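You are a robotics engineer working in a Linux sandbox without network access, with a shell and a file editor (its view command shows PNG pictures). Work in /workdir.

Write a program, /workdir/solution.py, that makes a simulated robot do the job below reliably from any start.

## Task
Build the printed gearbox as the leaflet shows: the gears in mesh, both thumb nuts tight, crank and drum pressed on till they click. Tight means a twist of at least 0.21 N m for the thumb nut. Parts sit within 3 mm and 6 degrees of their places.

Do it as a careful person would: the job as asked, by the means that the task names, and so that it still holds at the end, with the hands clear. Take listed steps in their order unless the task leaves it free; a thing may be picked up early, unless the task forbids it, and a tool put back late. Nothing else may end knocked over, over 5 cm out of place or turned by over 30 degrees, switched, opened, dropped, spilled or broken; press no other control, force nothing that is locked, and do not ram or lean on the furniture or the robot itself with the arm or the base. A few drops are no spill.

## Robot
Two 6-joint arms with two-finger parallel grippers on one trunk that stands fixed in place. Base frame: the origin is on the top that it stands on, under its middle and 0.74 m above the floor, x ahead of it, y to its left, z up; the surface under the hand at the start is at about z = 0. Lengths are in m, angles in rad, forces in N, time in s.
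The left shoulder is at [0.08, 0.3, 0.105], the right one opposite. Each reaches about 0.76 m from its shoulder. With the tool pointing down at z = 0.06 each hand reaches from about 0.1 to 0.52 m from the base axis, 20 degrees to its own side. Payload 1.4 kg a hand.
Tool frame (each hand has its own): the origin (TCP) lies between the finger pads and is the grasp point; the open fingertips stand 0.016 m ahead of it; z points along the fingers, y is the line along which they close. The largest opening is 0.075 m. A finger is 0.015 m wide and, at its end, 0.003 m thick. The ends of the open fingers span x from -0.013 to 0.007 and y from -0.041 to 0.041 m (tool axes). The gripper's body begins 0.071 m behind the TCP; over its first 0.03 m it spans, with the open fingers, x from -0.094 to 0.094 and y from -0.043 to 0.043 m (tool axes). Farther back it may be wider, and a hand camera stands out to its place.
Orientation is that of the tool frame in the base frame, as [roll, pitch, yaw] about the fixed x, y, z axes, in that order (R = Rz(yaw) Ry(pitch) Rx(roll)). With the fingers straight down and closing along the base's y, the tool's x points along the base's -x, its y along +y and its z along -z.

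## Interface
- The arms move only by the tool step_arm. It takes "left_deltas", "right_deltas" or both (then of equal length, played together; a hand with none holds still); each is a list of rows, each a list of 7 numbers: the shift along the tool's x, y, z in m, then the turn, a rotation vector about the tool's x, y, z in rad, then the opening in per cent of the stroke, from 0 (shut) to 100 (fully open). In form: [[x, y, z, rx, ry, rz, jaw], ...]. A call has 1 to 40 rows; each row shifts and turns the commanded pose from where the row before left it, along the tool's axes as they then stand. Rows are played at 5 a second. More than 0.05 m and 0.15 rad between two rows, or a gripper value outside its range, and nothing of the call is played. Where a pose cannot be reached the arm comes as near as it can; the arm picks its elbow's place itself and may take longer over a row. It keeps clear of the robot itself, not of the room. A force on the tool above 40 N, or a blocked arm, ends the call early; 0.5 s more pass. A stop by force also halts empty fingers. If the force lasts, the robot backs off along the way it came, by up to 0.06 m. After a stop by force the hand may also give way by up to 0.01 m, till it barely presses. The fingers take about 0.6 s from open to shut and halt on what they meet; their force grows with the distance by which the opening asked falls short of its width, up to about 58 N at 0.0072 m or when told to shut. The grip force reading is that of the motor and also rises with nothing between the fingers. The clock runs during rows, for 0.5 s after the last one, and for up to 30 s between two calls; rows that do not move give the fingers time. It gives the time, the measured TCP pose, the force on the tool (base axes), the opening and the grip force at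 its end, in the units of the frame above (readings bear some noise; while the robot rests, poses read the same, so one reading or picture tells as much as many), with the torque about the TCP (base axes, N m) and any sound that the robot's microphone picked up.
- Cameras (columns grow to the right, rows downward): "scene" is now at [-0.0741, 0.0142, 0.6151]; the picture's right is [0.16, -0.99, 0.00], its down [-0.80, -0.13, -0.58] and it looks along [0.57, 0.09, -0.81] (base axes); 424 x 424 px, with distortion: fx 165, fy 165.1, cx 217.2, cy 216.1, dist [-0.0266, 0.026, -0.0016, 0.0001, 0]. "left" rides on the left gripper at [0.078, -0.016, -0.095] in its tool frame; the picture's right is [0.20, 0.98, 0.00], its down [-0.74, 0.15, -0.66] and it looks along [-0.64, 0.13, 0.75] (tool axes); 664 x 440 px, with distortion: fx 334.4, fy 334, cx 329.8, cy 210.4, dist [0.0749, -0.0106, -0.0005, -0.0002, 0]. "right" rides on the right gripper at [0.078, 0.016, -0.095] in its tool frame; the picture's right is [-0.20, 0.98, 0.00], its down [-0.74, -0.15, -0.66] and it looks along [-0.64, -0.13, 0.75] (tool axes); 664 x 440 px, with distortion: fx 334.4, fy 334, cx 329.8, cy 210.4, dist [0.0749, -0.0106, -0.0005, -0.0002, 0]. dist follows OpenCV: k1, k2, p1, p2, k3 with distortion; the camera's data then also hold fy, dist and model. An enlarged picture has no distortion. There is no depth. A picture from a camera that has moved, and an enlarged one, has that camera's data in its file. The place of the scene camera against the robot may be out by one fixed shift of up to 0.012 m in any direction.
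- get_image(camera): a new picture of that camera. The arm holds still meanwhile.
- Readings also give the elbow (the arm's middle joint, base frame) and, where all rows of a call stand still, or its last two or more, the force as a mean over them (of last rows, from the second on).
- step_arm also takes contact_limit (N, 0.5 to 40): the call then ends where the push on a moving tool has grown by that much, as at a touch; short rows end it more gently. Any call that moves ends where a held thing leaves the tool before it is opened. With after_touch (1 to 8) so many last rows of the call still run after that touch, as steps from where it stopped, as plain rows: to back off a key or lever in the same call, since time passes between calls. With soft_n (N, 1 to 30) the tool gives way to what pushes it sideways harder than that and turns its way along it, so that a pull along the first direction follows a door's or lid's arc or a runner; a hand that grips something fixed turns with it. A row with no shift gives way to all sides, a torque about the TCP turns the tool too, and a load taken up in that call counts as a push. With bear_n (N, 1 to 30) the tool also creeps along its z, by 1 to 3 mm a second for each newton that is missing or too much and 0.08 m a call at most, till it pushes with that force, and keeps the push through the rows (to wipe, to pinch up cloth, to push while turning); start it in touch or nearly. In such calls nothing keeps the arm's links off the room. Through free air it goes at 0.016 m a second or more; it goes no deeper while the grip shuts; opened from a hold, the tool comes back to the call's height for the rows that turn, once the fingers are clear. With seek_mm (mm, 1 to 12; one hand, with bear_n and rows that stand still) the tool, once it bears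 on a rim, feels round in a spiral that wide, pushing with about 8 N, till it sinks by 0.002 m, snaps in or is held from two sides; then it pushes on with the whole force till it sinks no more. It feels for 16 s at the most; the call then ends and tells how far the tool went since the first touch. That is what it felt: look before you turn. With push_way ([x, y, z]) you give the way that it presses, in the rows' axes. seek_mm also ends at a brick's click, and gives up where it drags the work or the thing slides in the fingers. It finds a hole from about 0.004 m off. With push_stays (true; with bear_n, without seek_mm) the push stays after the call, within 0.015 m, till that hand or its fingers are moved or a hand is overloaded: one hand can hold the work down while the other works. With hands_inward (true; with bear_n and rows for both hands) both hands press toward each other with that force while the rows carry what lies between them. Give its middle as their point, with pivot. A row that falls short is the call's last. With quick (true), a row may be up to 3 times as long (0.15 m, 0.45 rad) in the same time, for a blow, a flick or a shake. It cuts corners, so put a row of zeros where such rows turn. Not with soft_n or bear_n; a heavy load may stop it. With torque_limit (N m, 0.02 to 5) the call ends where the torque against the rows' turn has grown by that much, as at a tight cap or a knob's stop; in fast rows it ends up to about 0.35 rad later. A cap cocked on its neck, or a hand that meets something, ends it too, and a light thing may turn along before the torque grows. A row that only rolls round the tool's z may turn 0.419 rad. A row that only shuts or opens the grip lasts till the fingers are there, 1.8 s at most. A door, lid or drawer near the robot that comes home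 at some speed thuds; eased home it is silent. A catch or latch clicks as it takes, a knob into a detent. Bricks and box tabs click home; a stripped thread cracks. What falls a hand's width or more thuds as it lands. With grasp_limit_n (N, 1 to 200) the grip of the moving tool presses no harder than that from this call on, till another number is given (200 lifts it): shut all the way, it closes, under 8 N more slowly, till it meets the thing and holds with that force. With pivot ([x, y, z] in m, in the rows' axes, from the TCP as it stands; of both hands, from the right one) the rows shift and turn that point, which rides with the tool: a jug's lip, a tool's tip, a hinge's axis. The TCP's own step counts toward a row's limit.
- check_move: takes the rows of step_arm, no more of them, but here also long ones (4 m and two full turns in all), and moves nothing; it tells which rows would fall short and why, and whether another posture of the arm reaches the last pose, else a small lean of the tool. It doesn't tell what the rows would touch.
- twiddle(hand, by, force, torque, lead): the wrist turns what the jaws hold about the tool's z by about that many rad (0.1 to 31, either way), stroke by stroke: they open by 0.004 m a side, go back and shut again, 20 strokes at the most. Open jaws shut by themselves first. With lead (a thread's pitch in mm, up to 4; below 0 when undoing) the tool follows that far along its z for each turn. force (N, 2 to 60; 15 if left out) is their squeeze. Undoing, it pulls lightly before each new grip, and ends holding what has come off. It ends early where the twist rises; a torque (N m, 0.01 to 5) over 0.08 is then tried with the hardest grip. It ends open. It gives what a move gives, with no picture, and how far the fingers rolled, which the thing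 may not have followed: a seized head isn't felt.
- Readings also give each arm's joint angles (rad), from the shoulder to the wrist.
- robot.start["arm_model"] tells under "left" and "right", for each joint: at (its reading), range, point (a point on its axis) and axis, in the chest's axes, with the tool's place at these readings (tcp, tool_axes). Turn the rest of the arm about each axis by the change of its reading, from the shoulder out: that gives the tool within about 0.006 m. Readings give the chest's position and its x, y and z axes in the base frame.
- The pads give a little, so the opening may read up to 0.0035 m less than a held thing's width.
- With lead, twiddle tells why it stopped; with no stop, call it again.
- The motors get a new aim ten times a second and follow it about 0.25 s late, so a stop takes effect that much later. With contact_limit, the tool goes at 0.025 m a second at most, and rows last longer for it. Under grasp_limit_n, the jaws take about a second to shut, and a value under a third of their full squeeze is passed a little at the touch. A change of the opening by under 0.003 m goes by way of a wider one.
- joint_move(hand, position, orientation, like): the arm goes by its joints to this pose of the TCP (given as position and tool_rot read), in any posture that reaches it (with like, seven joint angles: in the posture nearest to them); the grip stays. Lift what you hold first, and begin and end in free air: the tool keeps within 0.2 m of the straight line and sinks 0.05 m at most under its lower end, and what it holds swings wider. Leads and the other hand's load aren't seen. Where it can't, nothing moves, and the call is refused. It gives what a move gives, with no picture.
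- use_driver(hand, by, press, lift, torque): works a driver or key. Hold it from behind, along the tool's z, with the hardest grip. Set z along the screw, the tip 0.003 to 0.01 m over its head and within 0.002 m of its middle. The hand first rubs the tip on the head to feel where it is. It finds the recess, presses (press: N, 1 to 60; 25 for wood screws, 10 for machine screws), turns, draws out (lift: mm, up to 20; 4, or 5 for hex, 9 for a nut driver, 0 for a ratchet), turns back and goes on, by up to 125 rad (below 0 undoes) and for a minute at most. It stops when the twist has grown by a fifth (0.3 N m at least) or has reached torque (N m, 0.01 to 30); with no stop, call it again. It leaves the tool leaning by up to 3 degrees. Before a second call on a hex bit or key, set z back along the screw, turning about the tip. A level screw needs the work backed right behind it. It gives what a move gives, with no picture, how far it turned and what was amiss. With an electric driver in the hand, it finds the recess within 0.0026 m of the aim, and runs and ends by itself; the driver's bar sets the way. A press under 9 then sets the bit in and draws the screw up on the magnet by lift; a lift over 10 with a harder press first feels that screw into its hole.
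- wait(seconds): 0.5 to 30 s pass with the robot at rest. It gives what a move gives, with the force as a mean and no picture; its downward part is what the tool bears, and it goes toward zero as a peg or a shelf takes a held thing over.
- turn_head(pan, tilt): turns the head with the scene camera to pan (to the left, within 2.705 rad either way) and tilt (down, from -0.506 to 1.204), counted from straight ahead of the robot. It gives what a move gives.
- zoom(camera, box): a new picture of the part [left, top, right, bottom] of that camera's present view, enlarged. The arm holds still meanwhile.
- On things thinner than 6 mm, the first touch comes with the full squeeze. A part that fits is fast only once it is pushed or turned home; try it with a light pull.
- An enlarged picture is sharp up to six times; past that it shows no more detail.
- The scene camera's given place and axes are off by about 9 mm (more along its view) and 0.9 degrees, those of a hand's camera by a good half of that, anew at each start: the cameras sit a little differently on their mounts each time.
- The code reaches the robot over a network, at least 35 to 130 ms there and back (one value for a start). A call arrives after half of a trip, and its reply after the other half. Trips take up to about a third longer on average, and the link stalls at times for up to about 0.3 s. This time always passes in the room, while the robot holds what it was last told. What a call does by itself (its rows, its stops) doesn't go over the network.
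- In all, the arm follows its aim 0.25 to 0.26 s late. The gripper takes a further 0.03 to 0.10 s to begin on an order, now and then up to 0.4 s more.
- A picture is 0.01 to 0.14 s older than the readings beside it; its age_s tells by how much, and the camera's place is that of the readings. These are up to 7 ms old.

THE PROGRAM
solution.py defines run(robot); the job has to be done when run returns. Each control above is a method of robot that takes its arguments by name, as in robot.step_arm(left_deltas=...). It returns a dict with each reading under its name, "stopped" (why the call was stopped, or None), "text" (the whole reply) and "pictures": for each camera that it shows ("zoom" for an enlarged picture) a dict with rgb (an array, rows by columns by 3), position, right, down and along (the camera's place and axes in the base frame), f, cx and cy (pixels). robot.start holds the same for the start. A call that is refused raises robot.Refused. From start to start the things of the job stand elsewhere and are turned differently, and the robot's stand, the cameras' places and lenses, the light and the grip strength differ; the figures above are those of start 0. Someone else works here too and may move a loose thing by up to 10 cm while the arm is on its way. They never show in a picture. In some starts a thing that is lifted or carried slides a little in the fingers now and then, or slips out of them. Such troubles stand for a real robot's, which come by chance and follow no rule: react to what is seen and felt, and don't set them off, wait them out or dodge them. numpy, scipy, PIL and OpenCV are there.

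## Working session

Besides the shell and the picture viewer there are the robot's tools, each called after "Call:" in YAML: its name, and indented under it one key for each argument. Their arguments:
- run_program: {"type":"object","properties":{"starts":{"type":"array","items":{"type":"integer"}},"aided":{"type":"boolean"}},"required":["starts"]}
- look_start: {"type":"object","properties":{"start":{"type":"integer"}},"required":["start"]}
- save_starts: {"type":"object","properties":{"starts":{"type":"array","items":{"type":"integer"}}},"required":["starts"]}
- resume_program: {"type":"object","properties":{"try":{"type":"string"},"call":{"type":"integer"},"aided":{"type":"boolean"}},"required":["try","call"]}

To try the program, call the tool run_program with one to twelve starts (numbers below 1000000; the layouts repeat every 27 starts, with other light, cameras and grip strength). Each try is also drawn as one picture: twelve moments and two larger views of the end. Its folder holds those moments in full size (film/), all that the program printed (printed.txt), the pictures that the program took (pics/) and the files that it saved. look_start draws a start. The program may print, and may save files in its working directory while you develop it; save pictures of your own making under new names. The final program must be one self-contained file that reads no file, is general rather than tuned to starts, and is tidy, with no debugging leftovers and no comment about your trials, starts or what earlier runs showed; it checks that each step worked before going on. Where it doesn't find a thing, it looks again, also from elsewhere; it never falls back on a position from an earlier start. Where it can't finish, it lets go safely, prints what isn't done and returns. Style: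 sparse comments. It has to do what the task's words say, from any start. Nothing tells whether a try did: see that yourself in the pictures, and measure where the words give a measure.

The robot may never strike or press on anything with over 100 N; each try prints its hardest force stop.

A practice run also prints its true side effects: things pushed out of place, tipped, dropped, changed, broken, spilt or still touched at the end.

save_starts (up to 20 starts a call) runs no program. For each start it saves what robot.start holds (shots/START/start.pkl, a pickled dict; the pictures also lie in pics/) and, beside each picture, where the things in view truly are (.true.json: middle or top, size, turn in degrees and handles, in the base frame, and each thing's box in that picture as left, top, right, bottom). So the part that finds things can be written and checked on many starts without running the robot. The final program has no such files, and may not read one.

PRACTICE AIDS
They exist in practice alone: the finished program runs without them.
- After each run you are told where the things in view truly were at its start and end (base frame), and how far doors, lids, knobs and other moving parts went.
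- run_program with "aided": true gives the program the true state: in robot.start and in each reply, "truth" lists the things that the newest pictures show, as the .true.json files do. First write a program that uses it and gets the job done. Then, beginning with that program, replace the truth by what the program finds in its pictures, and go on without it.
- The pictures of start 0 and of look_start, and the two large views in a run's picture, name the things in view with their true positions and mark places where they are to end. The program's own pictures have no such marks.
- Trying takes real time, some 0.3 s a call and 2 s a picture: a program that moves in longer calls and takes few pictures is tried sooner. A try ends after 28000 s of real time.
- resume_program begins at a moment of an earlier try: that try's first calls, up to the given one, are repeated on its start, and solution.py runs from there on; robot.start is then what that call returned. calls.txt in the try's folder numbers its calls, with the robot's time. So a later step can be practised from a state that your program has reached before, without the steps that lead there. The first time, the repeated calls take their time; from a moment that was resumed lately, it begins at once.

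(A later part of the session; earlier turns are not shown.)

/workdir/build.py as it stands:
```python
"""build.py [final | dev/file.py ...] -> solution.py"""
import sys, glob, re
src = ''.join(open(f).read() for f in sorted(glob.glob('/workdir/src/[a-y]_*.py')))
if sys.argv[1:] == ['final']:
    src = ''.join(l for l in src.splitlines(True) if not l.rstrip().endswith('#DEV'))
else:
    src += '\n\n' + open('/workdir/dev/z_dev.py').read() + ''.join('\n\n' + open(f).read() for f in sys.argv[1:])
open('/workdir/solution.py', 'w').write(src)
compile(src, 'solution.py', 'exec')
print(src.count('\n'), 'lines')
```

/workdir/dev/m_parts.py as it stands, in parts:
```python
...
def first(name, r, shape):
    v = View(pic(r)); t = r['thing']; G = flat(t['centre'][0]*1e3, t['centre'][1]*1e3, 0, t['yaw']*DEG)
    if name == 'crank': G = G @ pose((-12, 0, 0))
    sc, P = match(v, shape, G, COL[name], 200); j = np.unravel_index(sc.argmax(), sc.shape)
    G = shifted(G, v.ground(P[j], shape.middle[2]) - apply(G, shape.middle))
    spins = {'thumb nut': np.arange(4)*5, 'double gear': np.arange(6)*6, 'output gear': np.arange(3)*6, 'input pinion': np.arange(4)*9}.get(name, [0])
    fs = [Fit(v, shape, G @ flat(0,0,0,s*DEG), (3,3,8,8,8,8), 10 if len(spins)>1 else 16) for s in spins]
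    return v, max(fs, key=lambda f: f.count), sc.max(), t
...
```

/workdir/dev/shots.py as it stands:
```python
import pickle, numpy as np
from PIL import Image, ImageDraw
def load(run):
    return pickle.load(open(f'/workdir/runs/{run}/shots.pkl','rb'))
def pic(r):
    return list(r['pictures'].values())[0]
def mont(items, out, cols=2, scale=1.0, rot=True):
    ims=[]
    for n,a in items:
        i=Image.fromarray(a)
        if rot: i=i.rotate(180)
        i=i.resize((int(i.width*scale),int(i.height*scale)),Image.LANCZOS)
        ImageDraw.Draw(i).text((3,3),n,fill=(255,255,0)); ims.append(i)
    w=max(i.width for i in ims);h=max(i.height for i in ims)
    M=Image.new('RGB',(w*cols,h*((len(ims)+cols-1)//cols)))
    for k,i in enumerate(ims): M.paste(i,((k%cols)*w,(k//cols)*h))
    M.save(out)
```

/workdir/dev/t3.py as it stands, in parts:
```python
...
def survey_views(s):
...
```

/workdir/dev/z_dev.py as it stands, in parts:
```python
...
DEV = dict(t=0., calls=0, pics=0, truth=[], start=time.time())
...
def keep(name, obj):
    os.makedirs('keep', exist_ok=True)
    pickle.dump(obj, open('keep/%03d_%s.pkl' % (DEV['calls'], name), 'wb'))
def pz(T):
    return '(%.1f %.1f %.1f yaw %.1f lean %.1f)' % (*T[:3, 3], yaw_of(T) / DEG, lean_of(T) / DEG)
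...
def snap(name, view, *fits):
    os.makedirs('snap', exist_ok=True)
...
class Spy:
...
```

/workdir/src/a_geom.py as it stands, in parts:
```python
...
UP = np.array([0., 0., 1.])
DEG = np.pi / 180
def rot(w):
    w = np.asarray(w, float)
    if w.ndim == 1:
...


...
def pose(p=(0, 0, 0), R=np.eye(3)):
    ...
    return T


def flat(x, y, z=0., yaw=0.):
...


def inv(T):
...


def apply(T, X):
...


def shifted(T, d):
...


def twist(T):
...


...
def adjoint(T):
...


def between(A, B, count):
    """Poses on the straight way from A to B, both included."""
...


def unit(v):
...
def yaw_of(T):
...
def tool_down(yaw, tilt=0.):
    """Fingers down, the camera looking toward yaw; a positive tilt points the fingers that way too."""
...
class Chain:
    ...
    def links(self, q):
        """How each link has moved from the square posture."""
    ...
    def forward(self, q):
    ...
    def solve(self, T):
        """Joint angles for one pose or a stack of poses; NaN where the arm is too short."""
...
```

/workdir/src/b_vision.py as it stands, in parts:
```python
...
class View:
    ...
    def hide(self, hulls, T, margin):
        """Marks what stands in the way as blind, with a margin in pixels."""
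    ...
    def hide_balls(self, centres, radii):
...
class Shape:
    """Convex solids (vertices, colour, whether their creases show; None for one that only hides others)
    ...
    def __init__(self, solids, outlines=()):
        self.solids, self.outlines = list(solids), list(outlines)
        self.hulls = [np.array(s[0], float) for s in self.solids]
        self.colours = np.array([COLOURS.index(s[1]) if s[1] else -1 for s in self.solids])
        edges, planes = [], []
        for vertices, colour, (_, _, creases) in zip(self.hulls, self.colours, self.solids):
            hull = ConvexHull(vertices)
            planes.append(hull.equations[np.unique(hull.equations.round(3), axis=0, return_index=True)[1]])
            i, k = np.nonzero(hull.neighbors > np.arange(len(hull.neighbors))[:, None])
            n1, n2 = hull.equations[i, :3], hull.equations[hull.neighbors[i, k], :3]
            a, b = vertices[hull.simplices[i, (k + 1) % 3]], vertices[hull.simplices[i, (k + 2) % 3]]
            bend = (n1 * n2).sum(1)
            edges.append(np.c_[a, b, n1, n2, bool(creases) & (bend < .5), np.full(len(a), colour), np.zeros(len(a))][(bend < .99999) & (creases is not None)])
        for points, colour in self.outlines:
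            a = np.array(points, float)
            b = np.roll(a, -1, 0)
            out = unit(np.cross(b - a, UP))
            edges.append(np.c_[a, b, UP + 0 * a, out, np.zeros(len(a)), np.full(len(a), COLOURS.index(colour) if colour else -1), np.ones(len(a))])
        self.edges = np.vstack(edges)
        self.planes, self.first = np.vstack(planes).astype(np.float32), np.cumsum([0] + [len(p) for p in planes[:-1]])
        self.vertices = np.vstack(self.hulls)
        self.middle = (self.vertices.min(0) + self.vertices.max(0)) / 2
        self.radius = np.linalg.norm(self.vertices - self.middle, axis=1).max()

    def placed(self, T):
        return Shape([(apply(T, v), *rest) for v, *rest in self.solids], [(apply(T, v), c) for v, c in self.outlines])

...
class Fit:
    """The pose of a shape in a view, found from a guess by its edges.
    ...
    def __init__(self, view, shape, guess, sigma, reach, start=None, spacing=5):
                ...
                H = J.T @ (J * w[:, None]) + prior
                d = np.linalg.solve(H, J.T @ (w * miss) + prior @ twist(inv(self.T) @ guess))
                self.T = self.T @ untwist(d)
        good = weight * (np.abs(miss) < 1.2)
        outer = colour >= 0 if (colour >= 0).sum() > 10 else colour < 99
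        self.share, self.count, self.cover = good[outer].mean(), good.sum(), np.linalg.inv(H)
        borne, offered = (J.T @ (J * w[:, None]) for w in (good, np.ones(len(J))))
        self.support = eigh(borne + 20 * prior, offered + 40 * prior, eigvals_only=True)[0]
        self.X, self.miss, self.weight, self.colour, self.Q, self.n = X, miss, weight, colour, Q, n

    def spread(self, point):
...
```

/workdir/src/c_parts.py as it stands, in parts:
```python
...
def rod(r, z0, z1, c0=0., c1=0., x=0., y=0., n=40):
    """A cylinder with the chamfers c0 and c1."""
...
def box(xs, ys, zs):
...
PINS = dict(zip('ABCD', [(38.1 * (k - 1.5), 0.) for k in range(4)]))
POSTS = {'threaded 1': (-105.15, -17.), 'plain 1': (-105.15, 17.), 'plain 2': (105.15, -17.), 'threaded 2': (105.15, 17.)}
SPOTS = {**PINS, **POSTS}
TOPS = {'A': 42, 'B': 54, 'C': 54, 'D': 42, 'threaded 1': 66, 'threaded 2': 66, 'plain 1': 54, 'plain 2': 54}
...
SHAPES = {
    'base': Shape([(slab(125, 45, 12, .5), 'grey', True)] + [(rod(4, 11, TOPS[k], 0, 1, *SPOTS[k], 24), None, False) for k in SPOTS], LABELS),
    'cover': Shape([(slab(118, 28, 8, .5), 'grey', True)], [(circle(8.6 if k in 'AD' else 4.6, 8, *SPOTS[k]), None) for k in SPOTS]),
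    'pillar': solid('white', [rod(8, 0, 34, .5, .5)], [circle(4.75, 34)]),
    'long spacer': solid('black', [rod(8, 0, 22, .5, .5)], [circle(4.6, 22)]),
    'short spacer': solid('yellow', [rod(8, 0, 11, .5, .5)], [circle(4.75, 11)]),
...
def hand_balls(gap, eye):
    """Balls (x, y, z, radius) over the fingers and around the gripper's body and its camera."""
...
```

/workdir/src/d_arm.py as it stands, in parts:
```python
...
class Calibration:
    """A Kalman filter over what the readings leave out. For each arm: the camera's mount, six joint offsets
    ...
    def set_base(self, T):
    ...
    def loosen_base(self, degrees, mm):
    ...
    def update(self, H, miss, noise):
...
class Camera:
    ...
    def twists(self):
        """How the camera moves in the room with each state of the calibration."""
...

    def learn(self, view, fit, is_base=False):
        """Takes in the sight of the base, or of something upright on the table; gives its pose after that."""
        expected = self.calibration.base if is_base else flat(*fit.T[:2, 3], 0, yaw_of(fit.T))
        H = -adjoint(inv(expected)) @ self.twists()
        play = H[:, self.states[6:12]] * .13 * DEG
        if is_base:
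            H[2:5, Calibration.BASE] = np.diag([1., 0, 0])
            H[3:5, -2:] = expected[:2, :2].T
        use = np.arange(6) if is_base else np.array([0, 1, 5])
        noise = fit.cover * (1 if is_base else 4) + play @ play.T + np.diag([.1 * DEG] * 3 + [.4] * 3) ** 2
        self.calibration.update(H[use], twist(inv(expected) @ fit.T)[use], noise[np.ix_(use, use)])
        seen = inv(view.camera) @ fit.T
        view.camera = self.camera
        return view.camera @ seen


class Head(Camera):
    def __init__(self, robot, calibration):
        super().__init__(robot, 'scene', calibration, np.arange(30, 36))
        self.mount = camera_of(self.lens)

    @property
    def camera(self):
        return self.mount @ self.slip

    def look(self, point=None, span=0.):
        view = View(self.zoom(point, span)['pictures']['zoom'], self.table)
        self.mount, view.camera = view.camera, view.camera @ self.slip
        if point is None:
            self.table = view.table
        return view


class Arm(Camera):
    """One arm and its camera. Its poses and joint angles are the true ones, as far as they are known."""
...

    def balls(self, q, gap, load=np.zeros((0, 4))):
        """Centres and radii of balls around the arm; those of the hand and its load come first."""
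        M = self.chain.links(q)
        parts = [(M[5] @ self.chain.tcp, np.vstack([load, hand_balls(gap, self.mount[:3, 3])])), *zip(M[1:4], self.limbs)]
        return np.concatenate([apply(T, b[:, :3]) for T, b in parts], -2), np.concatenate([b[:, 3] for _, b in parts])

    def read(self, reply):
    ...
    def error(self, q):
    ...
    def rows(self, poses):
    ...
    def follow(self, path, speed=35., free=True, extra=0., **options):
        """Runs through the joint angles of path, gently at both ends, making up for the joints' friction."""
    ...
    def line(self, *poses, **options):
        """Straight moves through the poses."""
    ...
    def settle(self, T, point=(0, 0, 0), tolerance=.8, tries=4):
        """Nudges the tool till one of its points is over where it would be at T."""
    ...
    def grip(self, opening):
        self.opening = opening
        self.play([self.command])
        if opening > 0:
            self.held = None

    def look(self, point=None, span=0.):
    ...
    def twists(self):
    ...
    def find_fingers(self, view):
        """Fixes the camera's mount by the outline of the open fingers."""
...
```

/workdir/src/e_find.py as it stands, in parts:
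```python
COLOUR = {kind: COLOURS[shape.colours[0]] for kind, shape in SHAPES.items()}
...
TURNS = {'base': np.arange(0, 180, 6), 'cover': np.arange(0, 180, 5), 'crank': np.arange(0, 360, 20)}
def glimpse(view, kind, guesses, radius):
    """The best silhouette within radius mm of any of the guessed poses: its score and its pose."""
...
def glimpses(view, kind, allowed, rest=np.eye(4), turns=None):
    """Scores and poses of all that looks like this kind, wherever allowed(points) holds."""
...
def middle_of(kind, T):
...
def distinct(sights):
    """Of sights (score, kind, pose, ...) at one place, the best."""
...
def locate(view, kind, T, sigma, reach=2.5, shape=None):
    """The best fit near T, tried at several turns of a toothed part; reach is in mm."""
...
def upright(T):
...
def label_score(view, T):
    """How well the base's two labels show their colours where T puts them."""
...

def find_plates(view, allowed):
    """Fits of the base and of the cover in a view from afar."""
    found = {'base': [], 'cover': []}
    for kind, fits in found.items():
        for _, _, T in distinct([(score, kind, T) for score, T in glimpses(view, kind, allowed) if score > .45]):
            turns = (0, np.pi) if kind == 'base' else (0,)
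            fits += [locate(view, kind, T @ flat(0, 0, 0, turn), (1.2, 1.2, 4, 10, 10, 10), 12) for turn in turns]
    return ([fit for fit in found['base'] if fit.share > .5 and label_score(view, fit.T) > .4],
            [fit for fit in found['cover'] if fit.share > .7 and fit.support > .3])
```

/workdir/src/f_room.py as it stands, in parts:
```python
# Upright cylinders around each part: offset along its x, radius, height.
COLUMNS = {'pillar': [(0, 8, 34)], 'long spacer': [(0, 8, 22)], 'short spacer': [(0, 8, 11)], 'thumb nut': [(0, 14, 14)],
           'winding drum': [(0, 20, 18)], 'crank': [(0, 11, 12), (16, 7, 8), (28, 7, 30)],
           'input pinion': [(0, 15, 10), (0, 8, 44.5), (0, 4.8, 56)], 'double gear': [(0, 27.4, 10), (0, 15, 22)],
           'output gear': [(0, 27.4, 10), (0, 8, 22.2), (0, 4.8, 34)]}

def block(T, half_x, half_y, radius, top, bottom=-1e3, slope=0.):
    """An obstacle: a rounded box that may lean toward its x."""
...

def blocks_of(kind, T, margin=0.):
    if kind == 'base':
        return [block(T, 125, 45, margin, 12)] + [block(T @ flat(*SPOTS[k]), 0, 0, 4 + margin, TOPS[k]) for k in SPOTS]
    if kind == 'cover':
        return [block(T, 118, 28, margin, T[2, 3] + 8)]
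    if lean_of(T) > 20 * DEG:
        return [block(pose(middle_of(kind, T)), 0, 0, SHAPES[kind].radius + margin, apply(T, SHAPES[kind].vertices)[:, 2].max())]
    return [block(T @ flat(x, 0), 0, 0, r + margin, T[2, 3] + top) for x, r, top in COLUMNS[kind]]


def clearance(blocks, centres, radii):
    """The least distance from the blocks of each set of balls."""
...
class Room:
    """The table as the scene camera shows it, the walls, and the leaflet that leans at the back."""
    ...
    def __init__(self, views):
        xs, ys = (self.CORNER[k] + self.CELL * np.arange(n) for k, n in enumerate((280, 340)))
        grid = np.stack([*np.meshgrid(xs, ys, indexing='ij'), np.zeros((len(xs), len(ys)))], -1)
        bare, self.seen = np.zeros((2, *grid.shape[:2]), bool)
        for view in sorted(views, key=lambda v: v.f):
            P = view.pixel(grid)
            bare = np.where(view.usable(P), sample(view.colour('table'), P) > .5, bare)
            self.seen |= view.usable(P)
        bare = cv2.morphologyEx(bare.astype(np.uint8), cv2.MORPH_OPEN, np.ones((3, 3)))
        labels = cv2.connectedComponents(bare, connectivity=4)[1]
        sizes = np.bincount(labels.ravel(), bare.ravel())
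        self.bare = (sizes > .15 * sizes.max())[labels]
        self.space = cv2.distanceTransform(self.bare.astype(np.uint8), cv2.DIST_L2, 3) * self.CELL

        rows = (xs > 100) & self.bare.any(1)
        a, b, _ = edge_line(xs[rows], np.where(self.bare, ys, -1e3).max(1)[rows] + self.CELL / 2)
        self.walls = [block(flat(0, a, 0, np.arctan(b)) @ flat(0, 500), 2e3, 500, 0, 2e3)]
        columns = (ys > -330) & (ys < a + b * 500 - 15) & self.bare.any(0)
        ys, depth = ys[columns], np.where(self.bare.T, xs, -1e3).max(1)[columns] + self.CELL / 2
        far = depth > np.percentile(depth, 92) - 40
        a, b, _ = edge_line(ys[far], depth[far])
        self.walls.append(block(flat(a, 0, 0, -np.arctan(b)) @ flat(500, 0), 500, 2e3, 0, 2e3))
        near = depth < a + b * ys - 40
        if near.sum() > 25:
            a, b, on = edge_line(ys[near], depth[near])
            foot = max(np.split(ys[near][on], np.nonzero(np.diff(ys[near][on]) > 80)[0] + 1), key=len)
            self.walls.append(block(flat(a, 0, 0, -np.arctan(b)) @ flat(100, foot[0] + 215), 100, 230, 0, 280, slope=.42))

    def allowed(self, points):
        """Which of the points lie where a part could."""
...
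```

```bash
cd /workdir && python3 - <<'E'
p='src/d_arm.py'; s=open(p).read()
old=s[s.index("    def learn(self, view, fit, is_base=False):"):s.index("class Head(Camera):")]
new='''    def effects(self, T, is_base):
        """How something at T seems to move, along its own axes, with each state of the calibration."""
        H = -adjoint(inv(T)) @ self.twists()
        if is_base:
            H[2, -3], H[3:5, -2:] = 1, T[:2, :2].T
        return H

    def doubt(self, T, is_base=False):
        H = self.effects(T, is_base)
        return np.sqrt(np.diag(H @ self.calibration.cover @ H.T)) / np.repeat([DEG, 1], 3)

    def learn(self, view, fit, is_base=False):
        """Takes in the sight of the base, or of something upright on the table; gives its pose after that."""
        expected = self.calibration.base if is_base else flat(*fit.T[:2, 3], 0, yaw_of(fit.T))
        H = self.effects(expected, is_base)
        play = H[:, self.states[6:12]] * .13 * DEG
        use = np.arange(6) if is_base else np.array([0, 1, 5])
        noise = fit.cover * (1 if is_base else 4) + play @ play.T + np.diag([.1 * DEG] * 3 + [.4] * 3) ** 2
        self.calibration.update(H[use], twist(inv(expected) @ fit.T)[use], noise[np.ix_(use, use)])
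        seen = inv(view.camera) @ fit.T
        view.camera = self.camera
        return view.camera @ seen


'''
s=s.replace(old,new)
s=s.replace("""    def balls(self, q, gap, load=np.zeros((0, 4))):
        \"\"\"Centres and radii of balls around the arm; those of the hand and its load come first.\"\"\"
        M = self.chain.links(q)
        parts = [(M[5] @ self.chain.tcp, np.vstack([load, hand_balls(gap, self.mount[:3, 3])])), *zip(M[1:4], self.limbs)]
""","""    def balls(self, q, gap=None):
        \"\"\"Centres and radii of balls around the arm: as it is, with its load, or else empty and open by gap.\"\"\"
        M, hand = self.chain.links(q), hand_balls(gap or self.gap, self.mount[:3, 3])
        if self.held and gap is None:
            corners = SHAPES[self.held.kind].outermost
            hand = np.vstack([hand, np.c_[apply(self.held.T, corners), np.ones(len(corners))]])
        parts = [(M[5] @ self.chain.tcp, hand), *zip(M[1:4], self.limbs)]
""")
s=s.replace("""        self.opening = opening
        self.play([self.command])
        if opening > 0:
            self.held = None
""","""        self.opening, self.held = opening, None
        self.play([self.command])
""")
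open(p,'w').write(s)
p='src/b_vision.py'; s=open(p).read()
s=s.replace("""        self.radius = np.linalg.norm(self.vertices - self.middle, axis=1).max()
""","""        self.radius = np.linalg.norm(self.vertices - self.middle, axis=1).max()
        ways = np.array([(np.cos(a), np.sin(a), z) for a in np.arange(12) * np.pi / 6 for z in (-2, 2)])
        self.outermost = self.vertices[np.unique((self.vertices @ ways.T).argmax(0))]
""")
s=s.replace("""        self.X, self.miss, self.weight, self.colour, self.Q, self.n = X, miss, weight, colour, Q, n
""","""        self.X, self.miss, self.weight, self.colour, self.Q, self.n, self.M = X, miss, weight, colour, Q, n, inv(view.camera) @ self.T  #DEV
""")
open(p,'w').write(s)
p='src/e_find.py'; s=open(p).read()
old=s[s.index("def find_plates(view, allowed):"):]
new='''def find_base(view, allowed):
    """The fit of the base in a view from afar, or None."""
    for _, _, T in distinct([(score, 'base', T) for score, T in glimpses(view, 'base', allowed) if score > .35]):
        for turn in (0, np.pi):
            fit = locate(view, 'base', T @ flat(0, 0, 0, turn), (1.2, 1.2, 4, 10, 10, 10), 12)
            if fit.share > .6 and fit.support > .3 and label_score(view, fit.T) > .4:
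                return fit


def find_parts(view, kinds, allowed):
    """Sights (quality, kind, pose) of upright parts."""
    sights = []
    for kind in kinds:
        for score, _, T in distinct([(score, kind, T) for score, T in glimpses(view, kind, allowed) if score > .45]):
            fit = locate(view, kind, T, (1, 1, 10, 5, 5, 2), 8 if kind == 'cover' else 5)
            sights.append((score * fit.share, kind, flat(*fit.T[:2, 3], 0, yaw_of(fit.T))))
    return [sight for sight in sights if sight[0] > .25]
'''
s=s.replace(old,new)
open(p,'w').write(s)
p='src/f_room.py'; s=open(p).read()
s=s.replace("2e3, 500, 0, 2e3)]","2e3, 500, 5, 2e3)]").replace("500, 2e3, 0, 2e3))","500, 2e3, 5, 2e3))").replace("100, 230, 0, 280, slope=.42","100, 225, 5, 280, slope=.42")
s=s.replace('''def blocks_of(kind, T, margin=0.):''','''MAST = [block(flat(20, 0), 0, 0, 22, 700), block(flat(20, 0), 0, 0, 48, 15)]
FOOT_PLATES = [block(flat(60, y), 36, 100, 0, 10) for y in (-300, 300)]


def blocks_of(kind, T, margin=0.):''')
open(p,'w').write(s)
E
cat > src/g_motion.py <<'E'


# For each part: its width where it is gripped, and the height of the fingertips above its bottom.
GRASPS = {'long spacer': (16, 8), 'short spacer': (16, 2), 'pillar': (16, 17), 'input pinion': (16, 26), 'output gear': (16, 12.5),
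          'double gear': (28.3, 12.5), 'thumb nut': (28, 4.5), 'winding drum': (40, 1.5), 'crank': (22, 2), 'cover': (56, 1.5)}
GRASP_YAWS = {'double gear': np.arange(9, 360, 36), 'crank': [0, 150, 165, 180, 195, 210], 'cover': [0, 180]}
YAWS = np.arange(0, 360, 12) * DEG
TILTS = np.array([0, 8, 16, 24, 32, -10, -20, -30]) * DEG
PAD = np.array([1., 0., 9.])
SALUTE, TUCK = np.array([[0, -35, 85, 62, 90, 0], [0, -15, 100, 80, 90, 0]]) * DEG
HIGH = 74.


class Trouble(Exception):
    """A step that has to be tried afresh."""


class Part:
    def __init__(self, kind, T):
        self.kind, self.T = kind, T


def grasps(kind, tilt):
    """Poses of the tool in the part's frame."""
    R = tool_down(np.array(GRASP_YAWS[kind])[:, None] * DEG if kind in GRASP_YAWS else YAWS[:, None], tilt)
    return pose(UP * (GRASPS[kind][1] + 7 * np.cos(tilt) + 6 * abs(np.sin(tilt))) - R @ PAD, R)


class Mover:
    """Knows where things are, and moves one arm at a time among them."""

    def __init__(self, robot):
        self.robot, self.calibration = robot, Calibration()
        self.head = Head(robot, self.calibration)
        self.arms = [Arm(robot, hand, self.calibration) for hand in ('left', 'right')]
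        self.room, self.loose, self.built = None, [], []

    @property
    def base(self):
        return self.calibration.base

    def obstacles(self, arm, without=None):
        other = self.arms[arm is self.arms[0]]
        centres, radii = other.balls(SALUTE * (0, 1, 1, 1, 1, 1), 75)
        blocks = [block(pose(c), 0, 0, r + 5, c[2] + r, c[2] - r) for c, r in zip(centres, radii) if r > 20]
        blocks += [block(flat(*other.chain.foot), 0, 0, 60, 150), *MAST, *FOOT_PLATES, *self.room.walls, *blocks_of('base', self.base)]
        for part in self.built:
            blocks += blocks_of(part.kind, self.base @ part.T) * (part is not without)
        for part in self.loose:
            blocks += blocks_of(part.kind, part.T, 2) * (part is not without)
        return blocks

    @staticmethod
    def leeway(arm, q, blocks, gap=None):
        centres, radii = arm.balls(q, gap)
        return np.minimum(clearance(blocks, centres, radii), (centres[..., 2] - radii)[..., radii > 10].min(-1) - 12)

    def costs(self, arm, ways, blocks, gap):
        """How awkward each way (a few poses of the tool) is; infinite where it cannot be gone."""
        q = arm.chain.solve(ways)
        margin, cost = arm.margin(q).min(1), np.full(len(q), np.inf)
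        ok = margin > .025
        if ok.any():
            leeway = self.leeway(arm, q[ok], blocks, gap).min(1)
            cost[ok] = np.where(leeway > .5, 8 * np.exp(-np.abs(leeway) / 3) + np.exp(-np.abs(leeway) / 15), np.inf)
            cost[ok] += 3 * np.exp(-margin[ok] / .06) + .08 * q[ok, 0, 5] ** 2 + 2 * (q[ok, 0, 4] - np.pi / 2) ** 2
        return cost

    def view_of_base(self, arm, poses):
        """The share of the base's outline that the hand's camera has before it."""
        outline = apply(self.base, box(np.linspace(-125, 125, 7), (-45, 0, 45), [12]))
        cameras = poses @ arm.eye
        X = (outline - cameras[..., None, :3, 3]) @ cameras[..., :3, :3]
        return ((np.abs(X[..., 0]) < .9 * X[..., 2]) & (X[..., 1] > -.58 * X[..., 2]) & (X[..., 1] < .25 * X[..., 2])).mean(-1)

    @staticmethod
    def lowest(arm, q):
        centres, radii = arm.balls(q)
        return (centres[..., 2] - radii).min(-1)

    def rise(self, arm, q, blocks):
        """Joint angles from q up to where the hand passes over everything on the table."""
        T, lack = arm.chain.forward(q), HIGH - self.lowest(arm, q)
        if lack < 1:
            return q[None]
        out, best = np.r_[unit(T[:2, 3] - arm.chain.foot), 0], (-np.inf, q[None])
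        for tilt, back in ((0, 0), (8, 0), (16, 0), (0, 30), (8, 30), (25, 10), (16, 50), (-10, 0), (0, -30), (-15, -30)):
            top = pose(T[:3, 3] + lack * UP - back * out, rot(np.cross(out, UP) * tilt * DEG) @ T[:3, :3])
            if arm.margin(arm.chain.solve(top)) > 0:
                path = arm.chain.solve(between(T, shifted(top, UP * (HIGH - self.lowest(arm, arm.chain.solve(top)))), 6))
                if arm.margin(path[1:]).min() > .02:
                    leeway = self.leeway(arm, path, blocks)
                    if leeway.min() > min(leeway[0] - .5, 12):
                        return path
                    best = max(best, (leeway[1:].min(), path), key=lambda b: b[0])
        return best[1]

    def travel(self, arm, goal, without=None):
        """Takes the hand over everything to a pose or to joint angles; the other arm makes way first."""
        other = self.arms[arm is self.arms[0]]
        if goal is not SALUTE and np.abs(other.q - SALUTE).max() > .25:
            self.travel(other, SALUTE)
        blocks = self.obstacles(arm, without)
        up, down = (self.rise(arm, q, blocks) for q in (arm.q, arm.chain.solve(goal) if goal.ndim == 2 else goal))
        a, b = up[-1], down[-1]
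        tucked = [np.r_[q[0], TUCK[1:5], q[5]] for q in (a, b)]
        best = -np.inf, None
        for stops in ([], tucked[:1], tucked[1:], tucked, [TUCK], [tucked[0], TUCK, tucked[1]]):
            stops = [a, *stops, b]
            path = np.vstack([np.linspace(p, q, 14) for p, q in zip(stops, stops[1:])])
            leeway = np.minimum(self.leeway(arm, path, blocks), 2 * (self.lowest(arm, path) - min(HIGH, *self.lowest(arm, path[[0, -1]])) + 15))
            best = max(best, (leeway.min(), stops), key=lambda b: b[0])
            if leeway.min() > min(leeway[0] - 2, leeway[-1] - 2, 15):
                break
        log('  travel', arm.name, 'stops', len(best[1]), 'leeway', float(best[0]), 'rise', len(up), len(down))  #DEV
        if best[0] < -3:
            raise Trouble('there is no free way')
        arm.follow(np.vstack([up[1:-1], best[1], down[::-1][1:]]))

    def may_go(self, arm, poses):
        """Whether the robot's own body allows these poses."""
        way = [arm.chain.forward(q - arm.error(q)) for q in arm.chain.solve(np.array(poses))]
        try:
            text = self.robot.check_move(**{arm.name + '_deltas': arm.rows(way)})['text']
        except self.robot.Refused:
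            return True
        log('  check', text[:300] if 'every row' not in text else 'ok')  #DEV
        return 'would meet' not in text
E
cat > src/h_job.py <<'E'


# The leaflet's order: the part, its pin or post, and the height of its seat.
STEPS = [('long spacer', 'D', 12), ('short spacer', 'C', 12), ('input pinion', 'A', 12), ('double gear', 'B', 12),
         ('double gear', 'C', 23), ('short spacer', 'B', 34), ('output gear', 'D', 34), *[('pillar', post, 12) for post in POSTS],
         ('cover', None, 46), ('thumb nut', 'threaded 1', 54), ('thumb nut', 'threaded 2', 54), ('crank', 'A', 56), ('winding drum', 'D', 56)]
TILES = [(300, 130), (60, 130), (540, 130), (300, -190), (300, 450), (60, -190), (60, 450), (540, -190), (540, 450)]


def entry_height(kind, spot):
    """Where the bottom of a part first meets what it goes on."""
    return 68 if kind in ('cover', 'crank', 'winding drum') else TOPS[spot]


def shade(kind):
    """A rough solid of a part that only hides what lies behind it."""
    if kind == 'cover':
        return SHAPES[kind].solids
    return [(rod(r + .7, 0, top + .5, x=x, n=14), COLOUR[kind], None) for x, r, top in COLUMNS[kind]]


class Job(Mover):
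    def scan(self):
        views = [self.head.look()] + [self.head.look((*tile, 0), 215) for tile in TILES]
        for arm in self.arms:
            centres, radii = arm.balls(arm.q, 75)
            for view in views:
                view.hide_balls(centres, radii * .9 + 3)
        return views

    def begin(self):
        for arm in self.arms:
            arm.follow([TUCK, SALUTE])
        views = self.scan()
        self.room = Room(views)
        for view in views[1:]:
            fit = find_base(view, self.room.allowed)
            if fit:
                break
        else:
            raise Trouble('the base is not to be seen')
        self.calibration.set_base(fit.T)
        self.head.learn(view, fit, True)
        log('base from afar', pz(self.base), truth('base'))  #DEV
        for arm in self.arms[::-1]:
            self.calibrate(arm)
        for view in views:
            view.camera = self.head.camera
        self.room = Room(views)
        self.take_stock(views[1:])

    def take_stock(self, views):
        clear_of_base = lambda X: (np.abs(apply(inv(self.base), X)[:, :2]) > (125, 45)).any(1)
        sights = distinct([s for view in views for s in find_parts(view, GRASPS, lambda X: self.room.allowed(X) & clear_of_base(X))])
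        self.loose = []
        for quality, kind, T in sights:
            wanted = sum(step[0] == kind for step in STEPS) - sum(part.kind == kind for part in self.built + self.loose)
            if wanted > 0:
                self.loose.append(Part(kind, T))
                log('  stock', kind, quality, pz(T), truth(kind, middle_of(kind, T)))  #DEV

    def calibrate(self, arm):
        """Looks at the base from a few poses, the first of them well clear of everything."""
        for height, along, roll in ((175, 0, 0), (125, -50, .9), (115, 50, -.9)):
            poses = np.array([pose(apply(self.base, (along + u, v, height)), tool_down(yaw, tilt))
                              for u in (-40, 0, 40) for v in (-110, -55, 0, 55, 110) for yaw in YAWS for tilt in (0, .25, .5)])
            blocks = self.obstacles(arm)
            q = arm.chain.solve(poses)
            poses, q = poses[arm.margin(q) > .12], q[arm.margin(q) > .12]
            cost = np.exp((min(height - 100, 50) - self.leeway(arm, q, blocks)) / 10) * .3 - 2 * self.view_of_base(arm, poses)
            cost += (q[:, 5] - roll) ** 2 + 1.5 * (1 + poses[:, 2, 2]) + np.linalg.norm(poses[:, :3, 3] - apply(self.base, (along, 0, height)), axis=1) / 150
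            self.travel(arm, poses[cost.argmin()])
            view = arm.look()
            if height == 175:
                arm.find_fingers(view)
            self.sight_base(arm, view)

    def sight_base(self, arm, view):
        """The base's pose as this view shows it."""
        shape = SHAPES['base'] + Shape(SHAPES['base'].solids[:1] + [(apply(part.T, v), *rest) for part in self.built for v, *rest in shade(part.kind)])
        for part in self.loose:
            view.hide([v for v, *_ in shade(part.kind)], part.T, 4)
        self.calibration.loosen_base(.05, .15)
        for attempt in range(2):
            sigma = 1.5 * arm.doubt(self.base, True) + (.3, .3, .3, 1, 1, 1)
            reach = float(np.clip(2 * sigma[3:].max() * view.f / 170, 7, 70))
            starts = [self.base @ flat(u, 0) for u in ((0, 14, -14, 28, -28) if reach > 20 else (0,))]
            fit = max((Fit(view, shape, self.base, sigma, reach, start) for start in starts), key=lambda fit: fit.count * min(fit.support, .4))
            log('  base', arm.name, 'sigma', sigma, 'share', fit.share, 'support', fit.support, 'n', int(fit.count), 'miss', twist(inv(self.base) @ fit.T) / np.repeat([DEG, 1], 3))  #DEV
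            snap('base', view, fit)  #DEV
            if fit.share > .55 and fit.support > .27 and fit.count > 40:
                return arm.learn(view, fit, True)
            self.calibration.loosen_base(3, 10)
        raise Trouble('the base is not where it was')

    def seat_poses(self, kind, spot, height):
        spins = np.array([0, np.pi]) if kind == 'cover' else YAWS
        return self.base @ flat(*SPOTS.get(spot, (0, 0)), height, spins)

    def pick_ways(self, kind, T, tilt):
        G = T @ grasps(kind, tilt)
        top = SHAPES[kind].vertices[:, 2].max() - GRASPS[kind][1]
        return np.stack([G @ flat(0, 0, -back) for back in (0, top / 2 + 4, top + 22)], 1)

    def pick_costs(self, arm, part, tilt):
        ways = self.pick_ways(part.kind, part.T, tilt)
        return ways, self.costs(arm, ways, self.obstacles(arm, part), min(GRASPS[part.kind][0] + 18, 75))

    def place_costs(self, arm, grasp, kind, spot, height):
        seats = self.seat_poses(kind, spot, height)
        lift = entry_height(kind, spot) - height + 10
        ways = np.stack([shifted(seats @ grasp, UP * k * lift) for k in (0, .5, 1)], 1)
        cost = self.costs(arm, ways, self.obstacles(arm), GRASPS[kind][0] + 8) + 2 * (1 - self.view_of_base(arm, ways[:, 2])) ** 2
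        return seats, ways, cost

    def plans(self, kind, spot, height):
        """The ways to bring a part of this kind to its seat, best first."""
        found = []
        for arm in self.arms:
            for tilt in TILTS:
                place = self.place_costs(arm, grasps(kind, tilt)[0], kind, spot, height)[2].min()
                for part in self.loose:
                    if part.kind == kind and np.isfinite(place):
                        ways, costs = self.pick_costs(arm, part, tilt)
                        found.append((costs.min() + place + 5 * tilt ** 2, arm, part, tilt, ways[costs.argmin()]))
        return sorted([plan for plan in found if np.isfinite(plan[0])], key=lambda plan: plan[0])

    def sight_part(self, arm, part):
        kind = part.kind
        view = arm.look(middle_of(kind, part.T), SHAPES[kind].radius + 28)
        turns = np.array([-12, 0, 12] if kind in TURNS else [0]) * DEG
        score, T = glimpse(view, kind, part.T @ flat(0, 0, 0, turns), 22)
        fit = locate(view, kind, T, (1.2, 1.2, 10, 5, 5, 2.5), 4)
        snap(kind, view, fit)  #DEV
        log('  sight', kind, 'score', float(score), 'share', fit.share, 'moved', fit.T[:3, 3] - part.T[:3, 3], pz(fit.T))  #DEV
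        if score < .35 or fit.share < .55:
            raise Trouble(f'the {kind} is not where it was')
        part.T = upright(arm.learn(view, fit))
        log('  at', pz(part.T), truth(kind, middle_of(kind, part.T)))  #DEV

    def pick(self, arm, part, tilt, way):
        width = GRASPS[part.kind][0]
        arm.opening = min(width + 18, 75)
        self.travel(arm, way[-1])
        self.sight_part(arm, part)
        ways, costs = self.pick_costs(arm, part, tilt)
        costs += 2 * np.linalg.norm(ways[:, 0, :3, 0] - arm.T[:3, 0], axis=1)
        if not np.isfinite(costs.min()):
            raise Trouble(f'the {part.kind} is out of reach')
        grasp, near, hover = ways[costs.argmin()]
        arm.line(hover @ flat(0, 0, 12), speed=15)
        arm.line(near, grasp, speed=10)
        arm.settle(grasp, PAD)
        log('  grasp miss', apply(inv(grasp), apply(arm.T, PAD)) - PAD)  #DEV
        arm.grip(0)
        log('  gap', float(arm.gap), 'of', width)  #DEV
        if not width - 5 < arm.gap < width + 3:
            arm.grip(min(width + 18, 75))
            arm.line(hover, speed=15)
            raise Trouble(f'the fingers missed the {part.kind}')
        self.loose.remove(part)
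        H = inv(arm.T) @ part.T
        arm.held = Part(part.kind, shifted(H, (0, -apply(H, UP * GRASPS[part.kind][1])[1], 0)))
        arm.line(shifted(arm.T, UP * 4), hover, speed=15)

    def sight_held(self, arm):
        part = arm.held
        T = arm.T @ part.T
        view = arm.look(middle_of(part.kind, T), SHAPES[part.kind].radius + 10)
        fit = locate(view, part.kind, arm.T @ part.T, (2, 2, 8, 2, 2, 2), 3)
        snap('held', view, fit)  #DEV
        log('  held', part.kind, 'share', fit.share, 'n', int(fit.count), 'support', fit.support, 'moved', twist(inv(T) @ fit.T) / np.repeat([DEG, 1], 3), 'sd', np.sqrt(np.diag(fit.cover)) / np.repeat([DEG, 1], 3), truth(part.kind, middle_of(part.kind, fit.T)))  #DEV
        if fit.share < .4:
            raise Trouble(f'the {part.kind} is not well held')
        part.T = inv(arm.T) @ fit.T

    def place(self, arm, kind, spot, height):
        seats, ways, costs = self.place_costs(arm, inv(arm.held.T), kind, spot, height)
        seat, lift = inv(self.base) @ seats[costs.argmin()], entry_height(kind, spot) - height
        self.travel(arm, ways[costs.argmin(), 2])
        for attempt in range(3):
            self.sight_held(arm)
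            view = arm.look()
            view.hide(SHAPES[kind].hulls, arm.T @ arm.held.T, 4)
            goal = self.sight_base(arm, view) @ seat @ inv(arm.held.T)
            tip = arm.held.T[:3, 3]
            arm.line(shifted(goal, UP * (lift + 4)), speed=10)
            arm.settle(shifted(goal, UP * (lift + 4)), tip, .6)
            log('  over', apply(arm.T, tip) - apply(goal, tip))  #DEV
            if self.lower(arm, goal, lift, tip):
                break
            arm.line(shifted(goal, UP * (lift + 10)), speed=10, free=False)
        else:
            raise Trouble(f'the {kind} does not go on')
        arm.grip(GRASPS[kind][0] + 8)
        self.built.append(Part(kind, seat))
        arm.line(shifted(goal, UP * (lift + 10)), speed=15, free=False)
        view = arm.look()
        T = self.sight_base(arm, view) @ seat
        fit = locate(view, kind, T, (1, 1, 10, 1, 1, 5), 4)
        snap('seated', view, fit)  #DEV
        log('  seated', kind, 'share', fit.share, 'off', twist(inv(T) @ fit.T) / np.repeat([DEG, 1], 3), truth(kind, middle_of(kind, T)))  #DEV

    def lower(self, arm, goal, lift, tip):
        for level in [*np.linspace(lift - 8, 0, int(max(lift - 8, 0) / 14) + 2)[:-1], -2]:
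            arm.line(shifted(goal, UP * level), speed=6, free=False)
            miss = apply(arm.T, tip) - apply(goal, tip)
            log('  lower', float(level), miss, 'F', arm.force)  #DEV
            if miss[2] > max(level, 0) + 4:
                return False
        return True

    def fit(self, kind, spot, height):
        for cost, arm, part, tilt, way in self.plans(kind, spot, height):
            log('STEP', kind, spot, arm.name, 'cost', float(cost), 'tilt', tilt / DEG, pz(part.T))  #DEV
            self.pick(arm, part, tilt, way)
            return self.place(arm, kind, spot, height)
        raise Trouble(f'no {kind} is in reach')
E
python3 - <<'E'
p='/workdir/src/a_geom.py'; s=open(p).read()
print('tool_down' in s)
E
cat > dev/t5.py <<'E'
from t3 import *
log=lambda *a:None; truth_=None; snap=lambda *a:None; pz=lambda T:''
import lib; lib.log=log; lib.pz=pz; lib.truth=lambda *a:''; lib.snap=snap
for s in map(int,sys.argv[1:]):
    rb,cal,arms,head,views,truth=survey_views(s); J=Job(rb); J.head.mount=head.mount; J.room=Room(views); t0=time.time()
    f=find_base(views[1],J.room.allowed); cal=J.calibration; cal.set_base(f.T); J.head.learn(views[1],f,True)
    tb=[t for t in truth if t['name']=='gearbox base'][0]; B=flat(tb['centre'][0]*1e3,tb['centre'][1]*1e3,0,tb['yaw']*DEG)
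    C=B@inv(cal.base)@J.head.camera; cal.set_base(B)
    for v in views: v.camera=C
    J.room=Room(views); t1=time.time(); J.take_stock(views[1:]); t2=time.time()
    print(s,'base %.1f stock %.1f'%(t1-t0,t2-t1),len(J.loose),'wall',J.room.walls[0][1]-500)
    out=[]
    for kind,spot,h in STEPS:
        P=J.plans(kind,spot,h)
        if P:
            c,a,p,t,w=P[0]; out.append('%s %s%d %.1f'%(kind[:6],a.name[0],round(t/DEG),c)); J.loose.remove(p)
        else: out.append('NONE %s %s'%(kind,[p.T[:2,3].round() for p in J.loose if p.kind==kind]))
        J.built.append(Part(kind,flat(*SPOTS.get(spot,(0,0)),h)))
    print('   %.1fs'%(time.time()-t2),' | '.join(out))
E
cd dev && (python3 t5.py 0 1 2 3 > /tmp/o1 2>&1 & python3 t5.py 4 5 13 16 > /tmp/o2 2>&1; wait; cat /tmp/o1 /tmp/o2)
```

```text
True
0 base 2.9 stock 12.4 16 wall 446.0
   15.3s long s r8 1.4 | short  r8 5.3 | input  l0 1.3 | double l0 0.9 | double l0 1.1 | short  r8 5.8 | output l0 1.3 | pillar l8 1.4 | pillar l8 1.4 | pillar r8 1.7 | pillar r8 1.5 | cover l0 1.0 | thumb  r24 4.4 | thumb  r16 3.7 | crank l0 3.1 | windin l0 3.6
1 base 2.7 stock 13.2 16 wall 446.0
   15.6s long s r0 1.5 | short  r8 5.3 | input  l0 1.4 | double l0 0.9 | double l8 1.0 | short  l0 5.2 | output l0 1.4 | pillar l8 1.4 | pillar l16 1.8 | pillar r8 1.7 | pillar r32 3.4 | cover l8 4.8 | thumb  l0 3.0 | thumb  r16 2.9 | crank l8 3.7 | windin l-20 6.4
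2 base 2.6 stock 12.1 16 wall 444.313750117185
   10.7s long s r8 1.5 | short  r8 5.4 | input  l16 1.7 | double l-10 2.1 | double l-30 5.0 | short  l0 5.4 | output r8 1.0 | pillar l8 1.6 | pillar l16 2.2 | pillar r8 1.7 | pillar r8 1.6 | cover l16 1.5 | thumb  l16 2.3 | thumb  r8 2.7 | crank l0 3.2 | windin l0 3.7
3 base 2.3 stock 10.9 16 wall 547.9237501171851
   9.5s long s l0 1.8 | short  l0 5.4 | input  l0 1.2 | double l0 0.9 | double l-30 5.1 | short  r24 6.7 | output l0 1.3 | pillar l8 1.5 | pillar l0 1.5 | pillar r8 1.7 | pillar l0 2.8 | cover l0 0.9 | thumb  l8 2.3 | thumb  l0 2.8 | crank l0 3.7 | windin l0 3.5
4 base 3.1 stock 13.4 16 wall 446.0
   18.1s long s r0 1.8 | short  r8 5.4 | input  l8 1.3 | double l0 0.9 | double r8 1.0 | short  r8 5.5 | output l0 1.3 | pillar l8 1.5 | pillar l0 1.7 | pillar r8 1.8 | pillar r8 1.7 | cover l8 1.0 | thumb  l8 2.3 | thumb  r8 2.6 | crank l0 3.0 | windin l8 3.8
5 base 2.1 stock 13.1 16 wall 496.303750117185
   15.7s long s r8 1.5 | short  r8 5.3 | input  l0 1.3 | double l0 0.9 | NONE double gear [array([386., 449.])] | short  l8 5.4 | output l0 1.2 | pillar l8 1.6 | pillar l16 1.8 | pillar r8 1.9 | pillar r8 1.8 | cover l0 0.9 | thumb  l0 2.9 | thumb  r24 4.0 | crank l32 6.6 | windin l0 4.4
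13 base 2.0 stock 9.0 14 wall 542.0
   12.5s long s l0 1.9 | short  l0 5.1 | input  l0 1.6 | double l-10 2.3 | NONE double gear [] | short  l0 6.0 | NONE output gear [] | pillar l8 1.5 | pillar l8 1.4 | pillar r8 2.0 | pillar l0 2.2 | cover l0 1.0 | thumb  l8 2.3 | thumb  r32 4.6 | crank l8 3.5 | windin l0 3.5
16 base 2.1 stock 12.6 15 wall 640.6438232040614
   9.5s long s l0 1.6 | short  l0 5.3 | input  l16 1.8 | double l0 1.0 | double l0 1.0 | NONE short spacer [] | output l0 1.1 | pillar l8 1.5 | pillar l0 1.4 | pillar r24 2.2 | pillar l8 2.0 | cover l0 2.7 | thumb  l8 2.3 | thumb  l8 2.9 | crank l-30 8.6 | windin l0 3.8
```

```bash
cd /workdir
cat > dev/x7.py <<'E'
def run(robot):
    job = Job(Spy(robot))
    try:
        job.begin()
        for step in STEPS[:12]:
            job.fit(*step)
            keep('state', (job.calibration, job.loose, job.built))
    except Exception:
        log(traceback.format_exc())
    log('real', time.time() - DEV['start'])
E
python3 build.py dev/x7.py
```

```text
1383 lines
```

Call:
run_program:
  starts: [0]
  aided: true

```text
start 0: the program ran to its end; ended at 24 s after 18 calls; force stops 0; side effects: none; picture: runs/012_start0/film.png
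truly, at the start (base frame, m): gearbox base middle [0.308, 0.067, 0.033], turned -85.0 degrees; pillar middle [0.174, -0.022, 0.017], turned 95.0 degrees; pillar middle [0.492, -0.255, 0.017], turned 125.0 degrees; pillar middle [0.276, -0.111, 0.017], turned -2.0 degrees; pillar middle [0.343, -0.207, 0.017], turned 146.0 degrees; short spacer middle [0.208, -0.254, 0.006], turned 43.0 degrees; long spacer middle [0.387, -0.148, 0.011], turned 50.0 degrees; double gear middle [0.205, 0.237, 0.011], turned -8.0 degrees; double gear middle [0.098, 0.067, 0.011], turned 64.0 degrees; output gear middle [0.227, 0.329, 0.017], turned -158.0 degrees; gearbox cover middle [0.43, 0.08, 0.004], turned 81.0 degrees; thumb nut middle [0.568, -0.228, 0.007], turned 61.0 degrees; thumb nut middle [0.523, -0.107, 0.007], turned -130.0 degrees; crank middle [0.281, 0.263, 0.015], turned 4.0 degrees; winding drum middle [0.414, 0.249, 0.009], turned 68.0 degrees; burnt hot end middle [0.435, -0.365, 0.007], turned -90.0 degrees
truly, at the end (base frame, m): gearbox base middle [0.308, 0.067, 0.033], turned -85.0 degrees; pillar middle [0.174, -0.022, 0.017], turned 95.0 degrees; pillar middle [0.492, -0.255, 0.017], turned 125.0 degrees; pillar middle [0.276, -0.111, 0.017], turned -2.0 degrees; pillar middle [0.343, -0.207, 0.017], turned 146.0 degrees; short spacer middle [0.208, -0.254, 0.006], turned 43.0 degrees; long spacer middle [0.387, -0.148, 0.011], turned 50.0 degrees; double gear middle [0.205, 0.237, 0.011], turned -8.0 degrees; double gear middle [0.098, 0.067, 0.011], turned 64.0 degrees; input pinion middle [0.148, 0.334, 0.028], turned 12.0 degrees; output gear middle [0.227, 0.329, 0.017], turned -158.0 degrees; gearbox cover middle [0.43, 0.08, 0.004], turned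 81.0 degrees; thumb nut middle [0.568, -0.228, 0.007], turned 61.0 degrees; crank middle [0.281, 0.263, 0.015], turned 4.0 degrees; winding drum middle [0.414, 0.249, 0.009], turned 68.0 degrees; new hot end middle [0.305, -0.33, 0.007], turned -90.0 degrees
```

```bash
cd /workdir && cut -c1-230 runs/012_start0/log.txt | head -120
```

```text
[12 7s] base from afar (308.8 55.3 0.0 yaw -85.7 lean 0.0) truth [308.  67.  33.] yaw -85.0 tilt 0
[12 7s]   travel right stops 2 leeway 46.00 rise 1 1
[14 16s]   base right sigma [ 5.2  6.   5.8 40.6 39.2 35.8] share 0.75 support 0.45 n 258 miss [ 0.5 -1.2  0.3 -2.1  4.4  4.6]
[14 16s]   travel right stops 2 leeway 46.00 rise 1 1
[16 20s]   base right sigma [0.9 0.9 0.7 3.3 3.3 4.4] share 0.77 support 0.41 n 357 miss [-0.6 -0.1 -0.  -1.4  1.1  2.1]
[16 20s]   travel right stops 2 leeway 34.39 rise 1 1
[18 24s]   base right sigma [1.  1.  0.6 3.2 3.6 3. ] share 0.80 support 0.23 n 184 miss [-0.2 -0.3  0.1 -2.1 -1.2 -1.7]
[18 24s]   base right sigma [ 1.   1.   4.8 16.2 16.2  3. ] share 0.80 support 0.21 n 181 miss [-0.3 -0.3  0.1 -2.1 -1.3 -1.6]
[18 24s] Traceback (most recent call last):
  File "solution.py", line 1377, in run
    job.begin()
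    ~~~~~~~~~^^
  File "solution.py", line 1148, in begin
    self.calibrate(arm)
    ~~~~~~~~~~~~~~^^^^^
  File "solution.py", line 1178, in calibrate
    self.sight_base(arm, view)
    ~~~~~~~~~~~~~~~^^^^^^^^^^^
  File "solution.py", line 1196, in sight_base
    raise Trouble('the base is not where it was')
<run_path>.Trouble: the base is not where it was

[18 24s] real 33.66
```

```bash
cd /workdir && cat > dev/sn.py <<'E'
"""sn.py run cols scale pattern..."""
import sys,glob,cv2
sys.path.insert(0,'/workdir/dev')
from shots import mont
run=glob.glob('/workdir/runs/'+sys.argv[1])[0]; fs=[f for p in sys.argv[4:] for f in sorted(glob.glob(f'{run}/snap/{p}.jpg'))]
mont([(f.split('/')[-1][:-4],cv2.imread(f)[...,::-1].copy()) for f in fs],'/workdir/pics/a.png',int(sys.argv[2]),float(sys.argv[3])); print(len(fs))
E
python3 dev/sn.py 012_start0 3 .8 '*'; wc -l src/*.py dev/z_dev.py
```

```text
3
  156 src/a_geom.py
  285 src/b_vision.py
   79 src/c_parts.py
  266 src/d_arm.py
  100 src/e_find.py
   88 src/f_room.py
  128 src/g_motion.py
  218 src/h_job.py
   49 dev/z_dev.py
 1369 total
```

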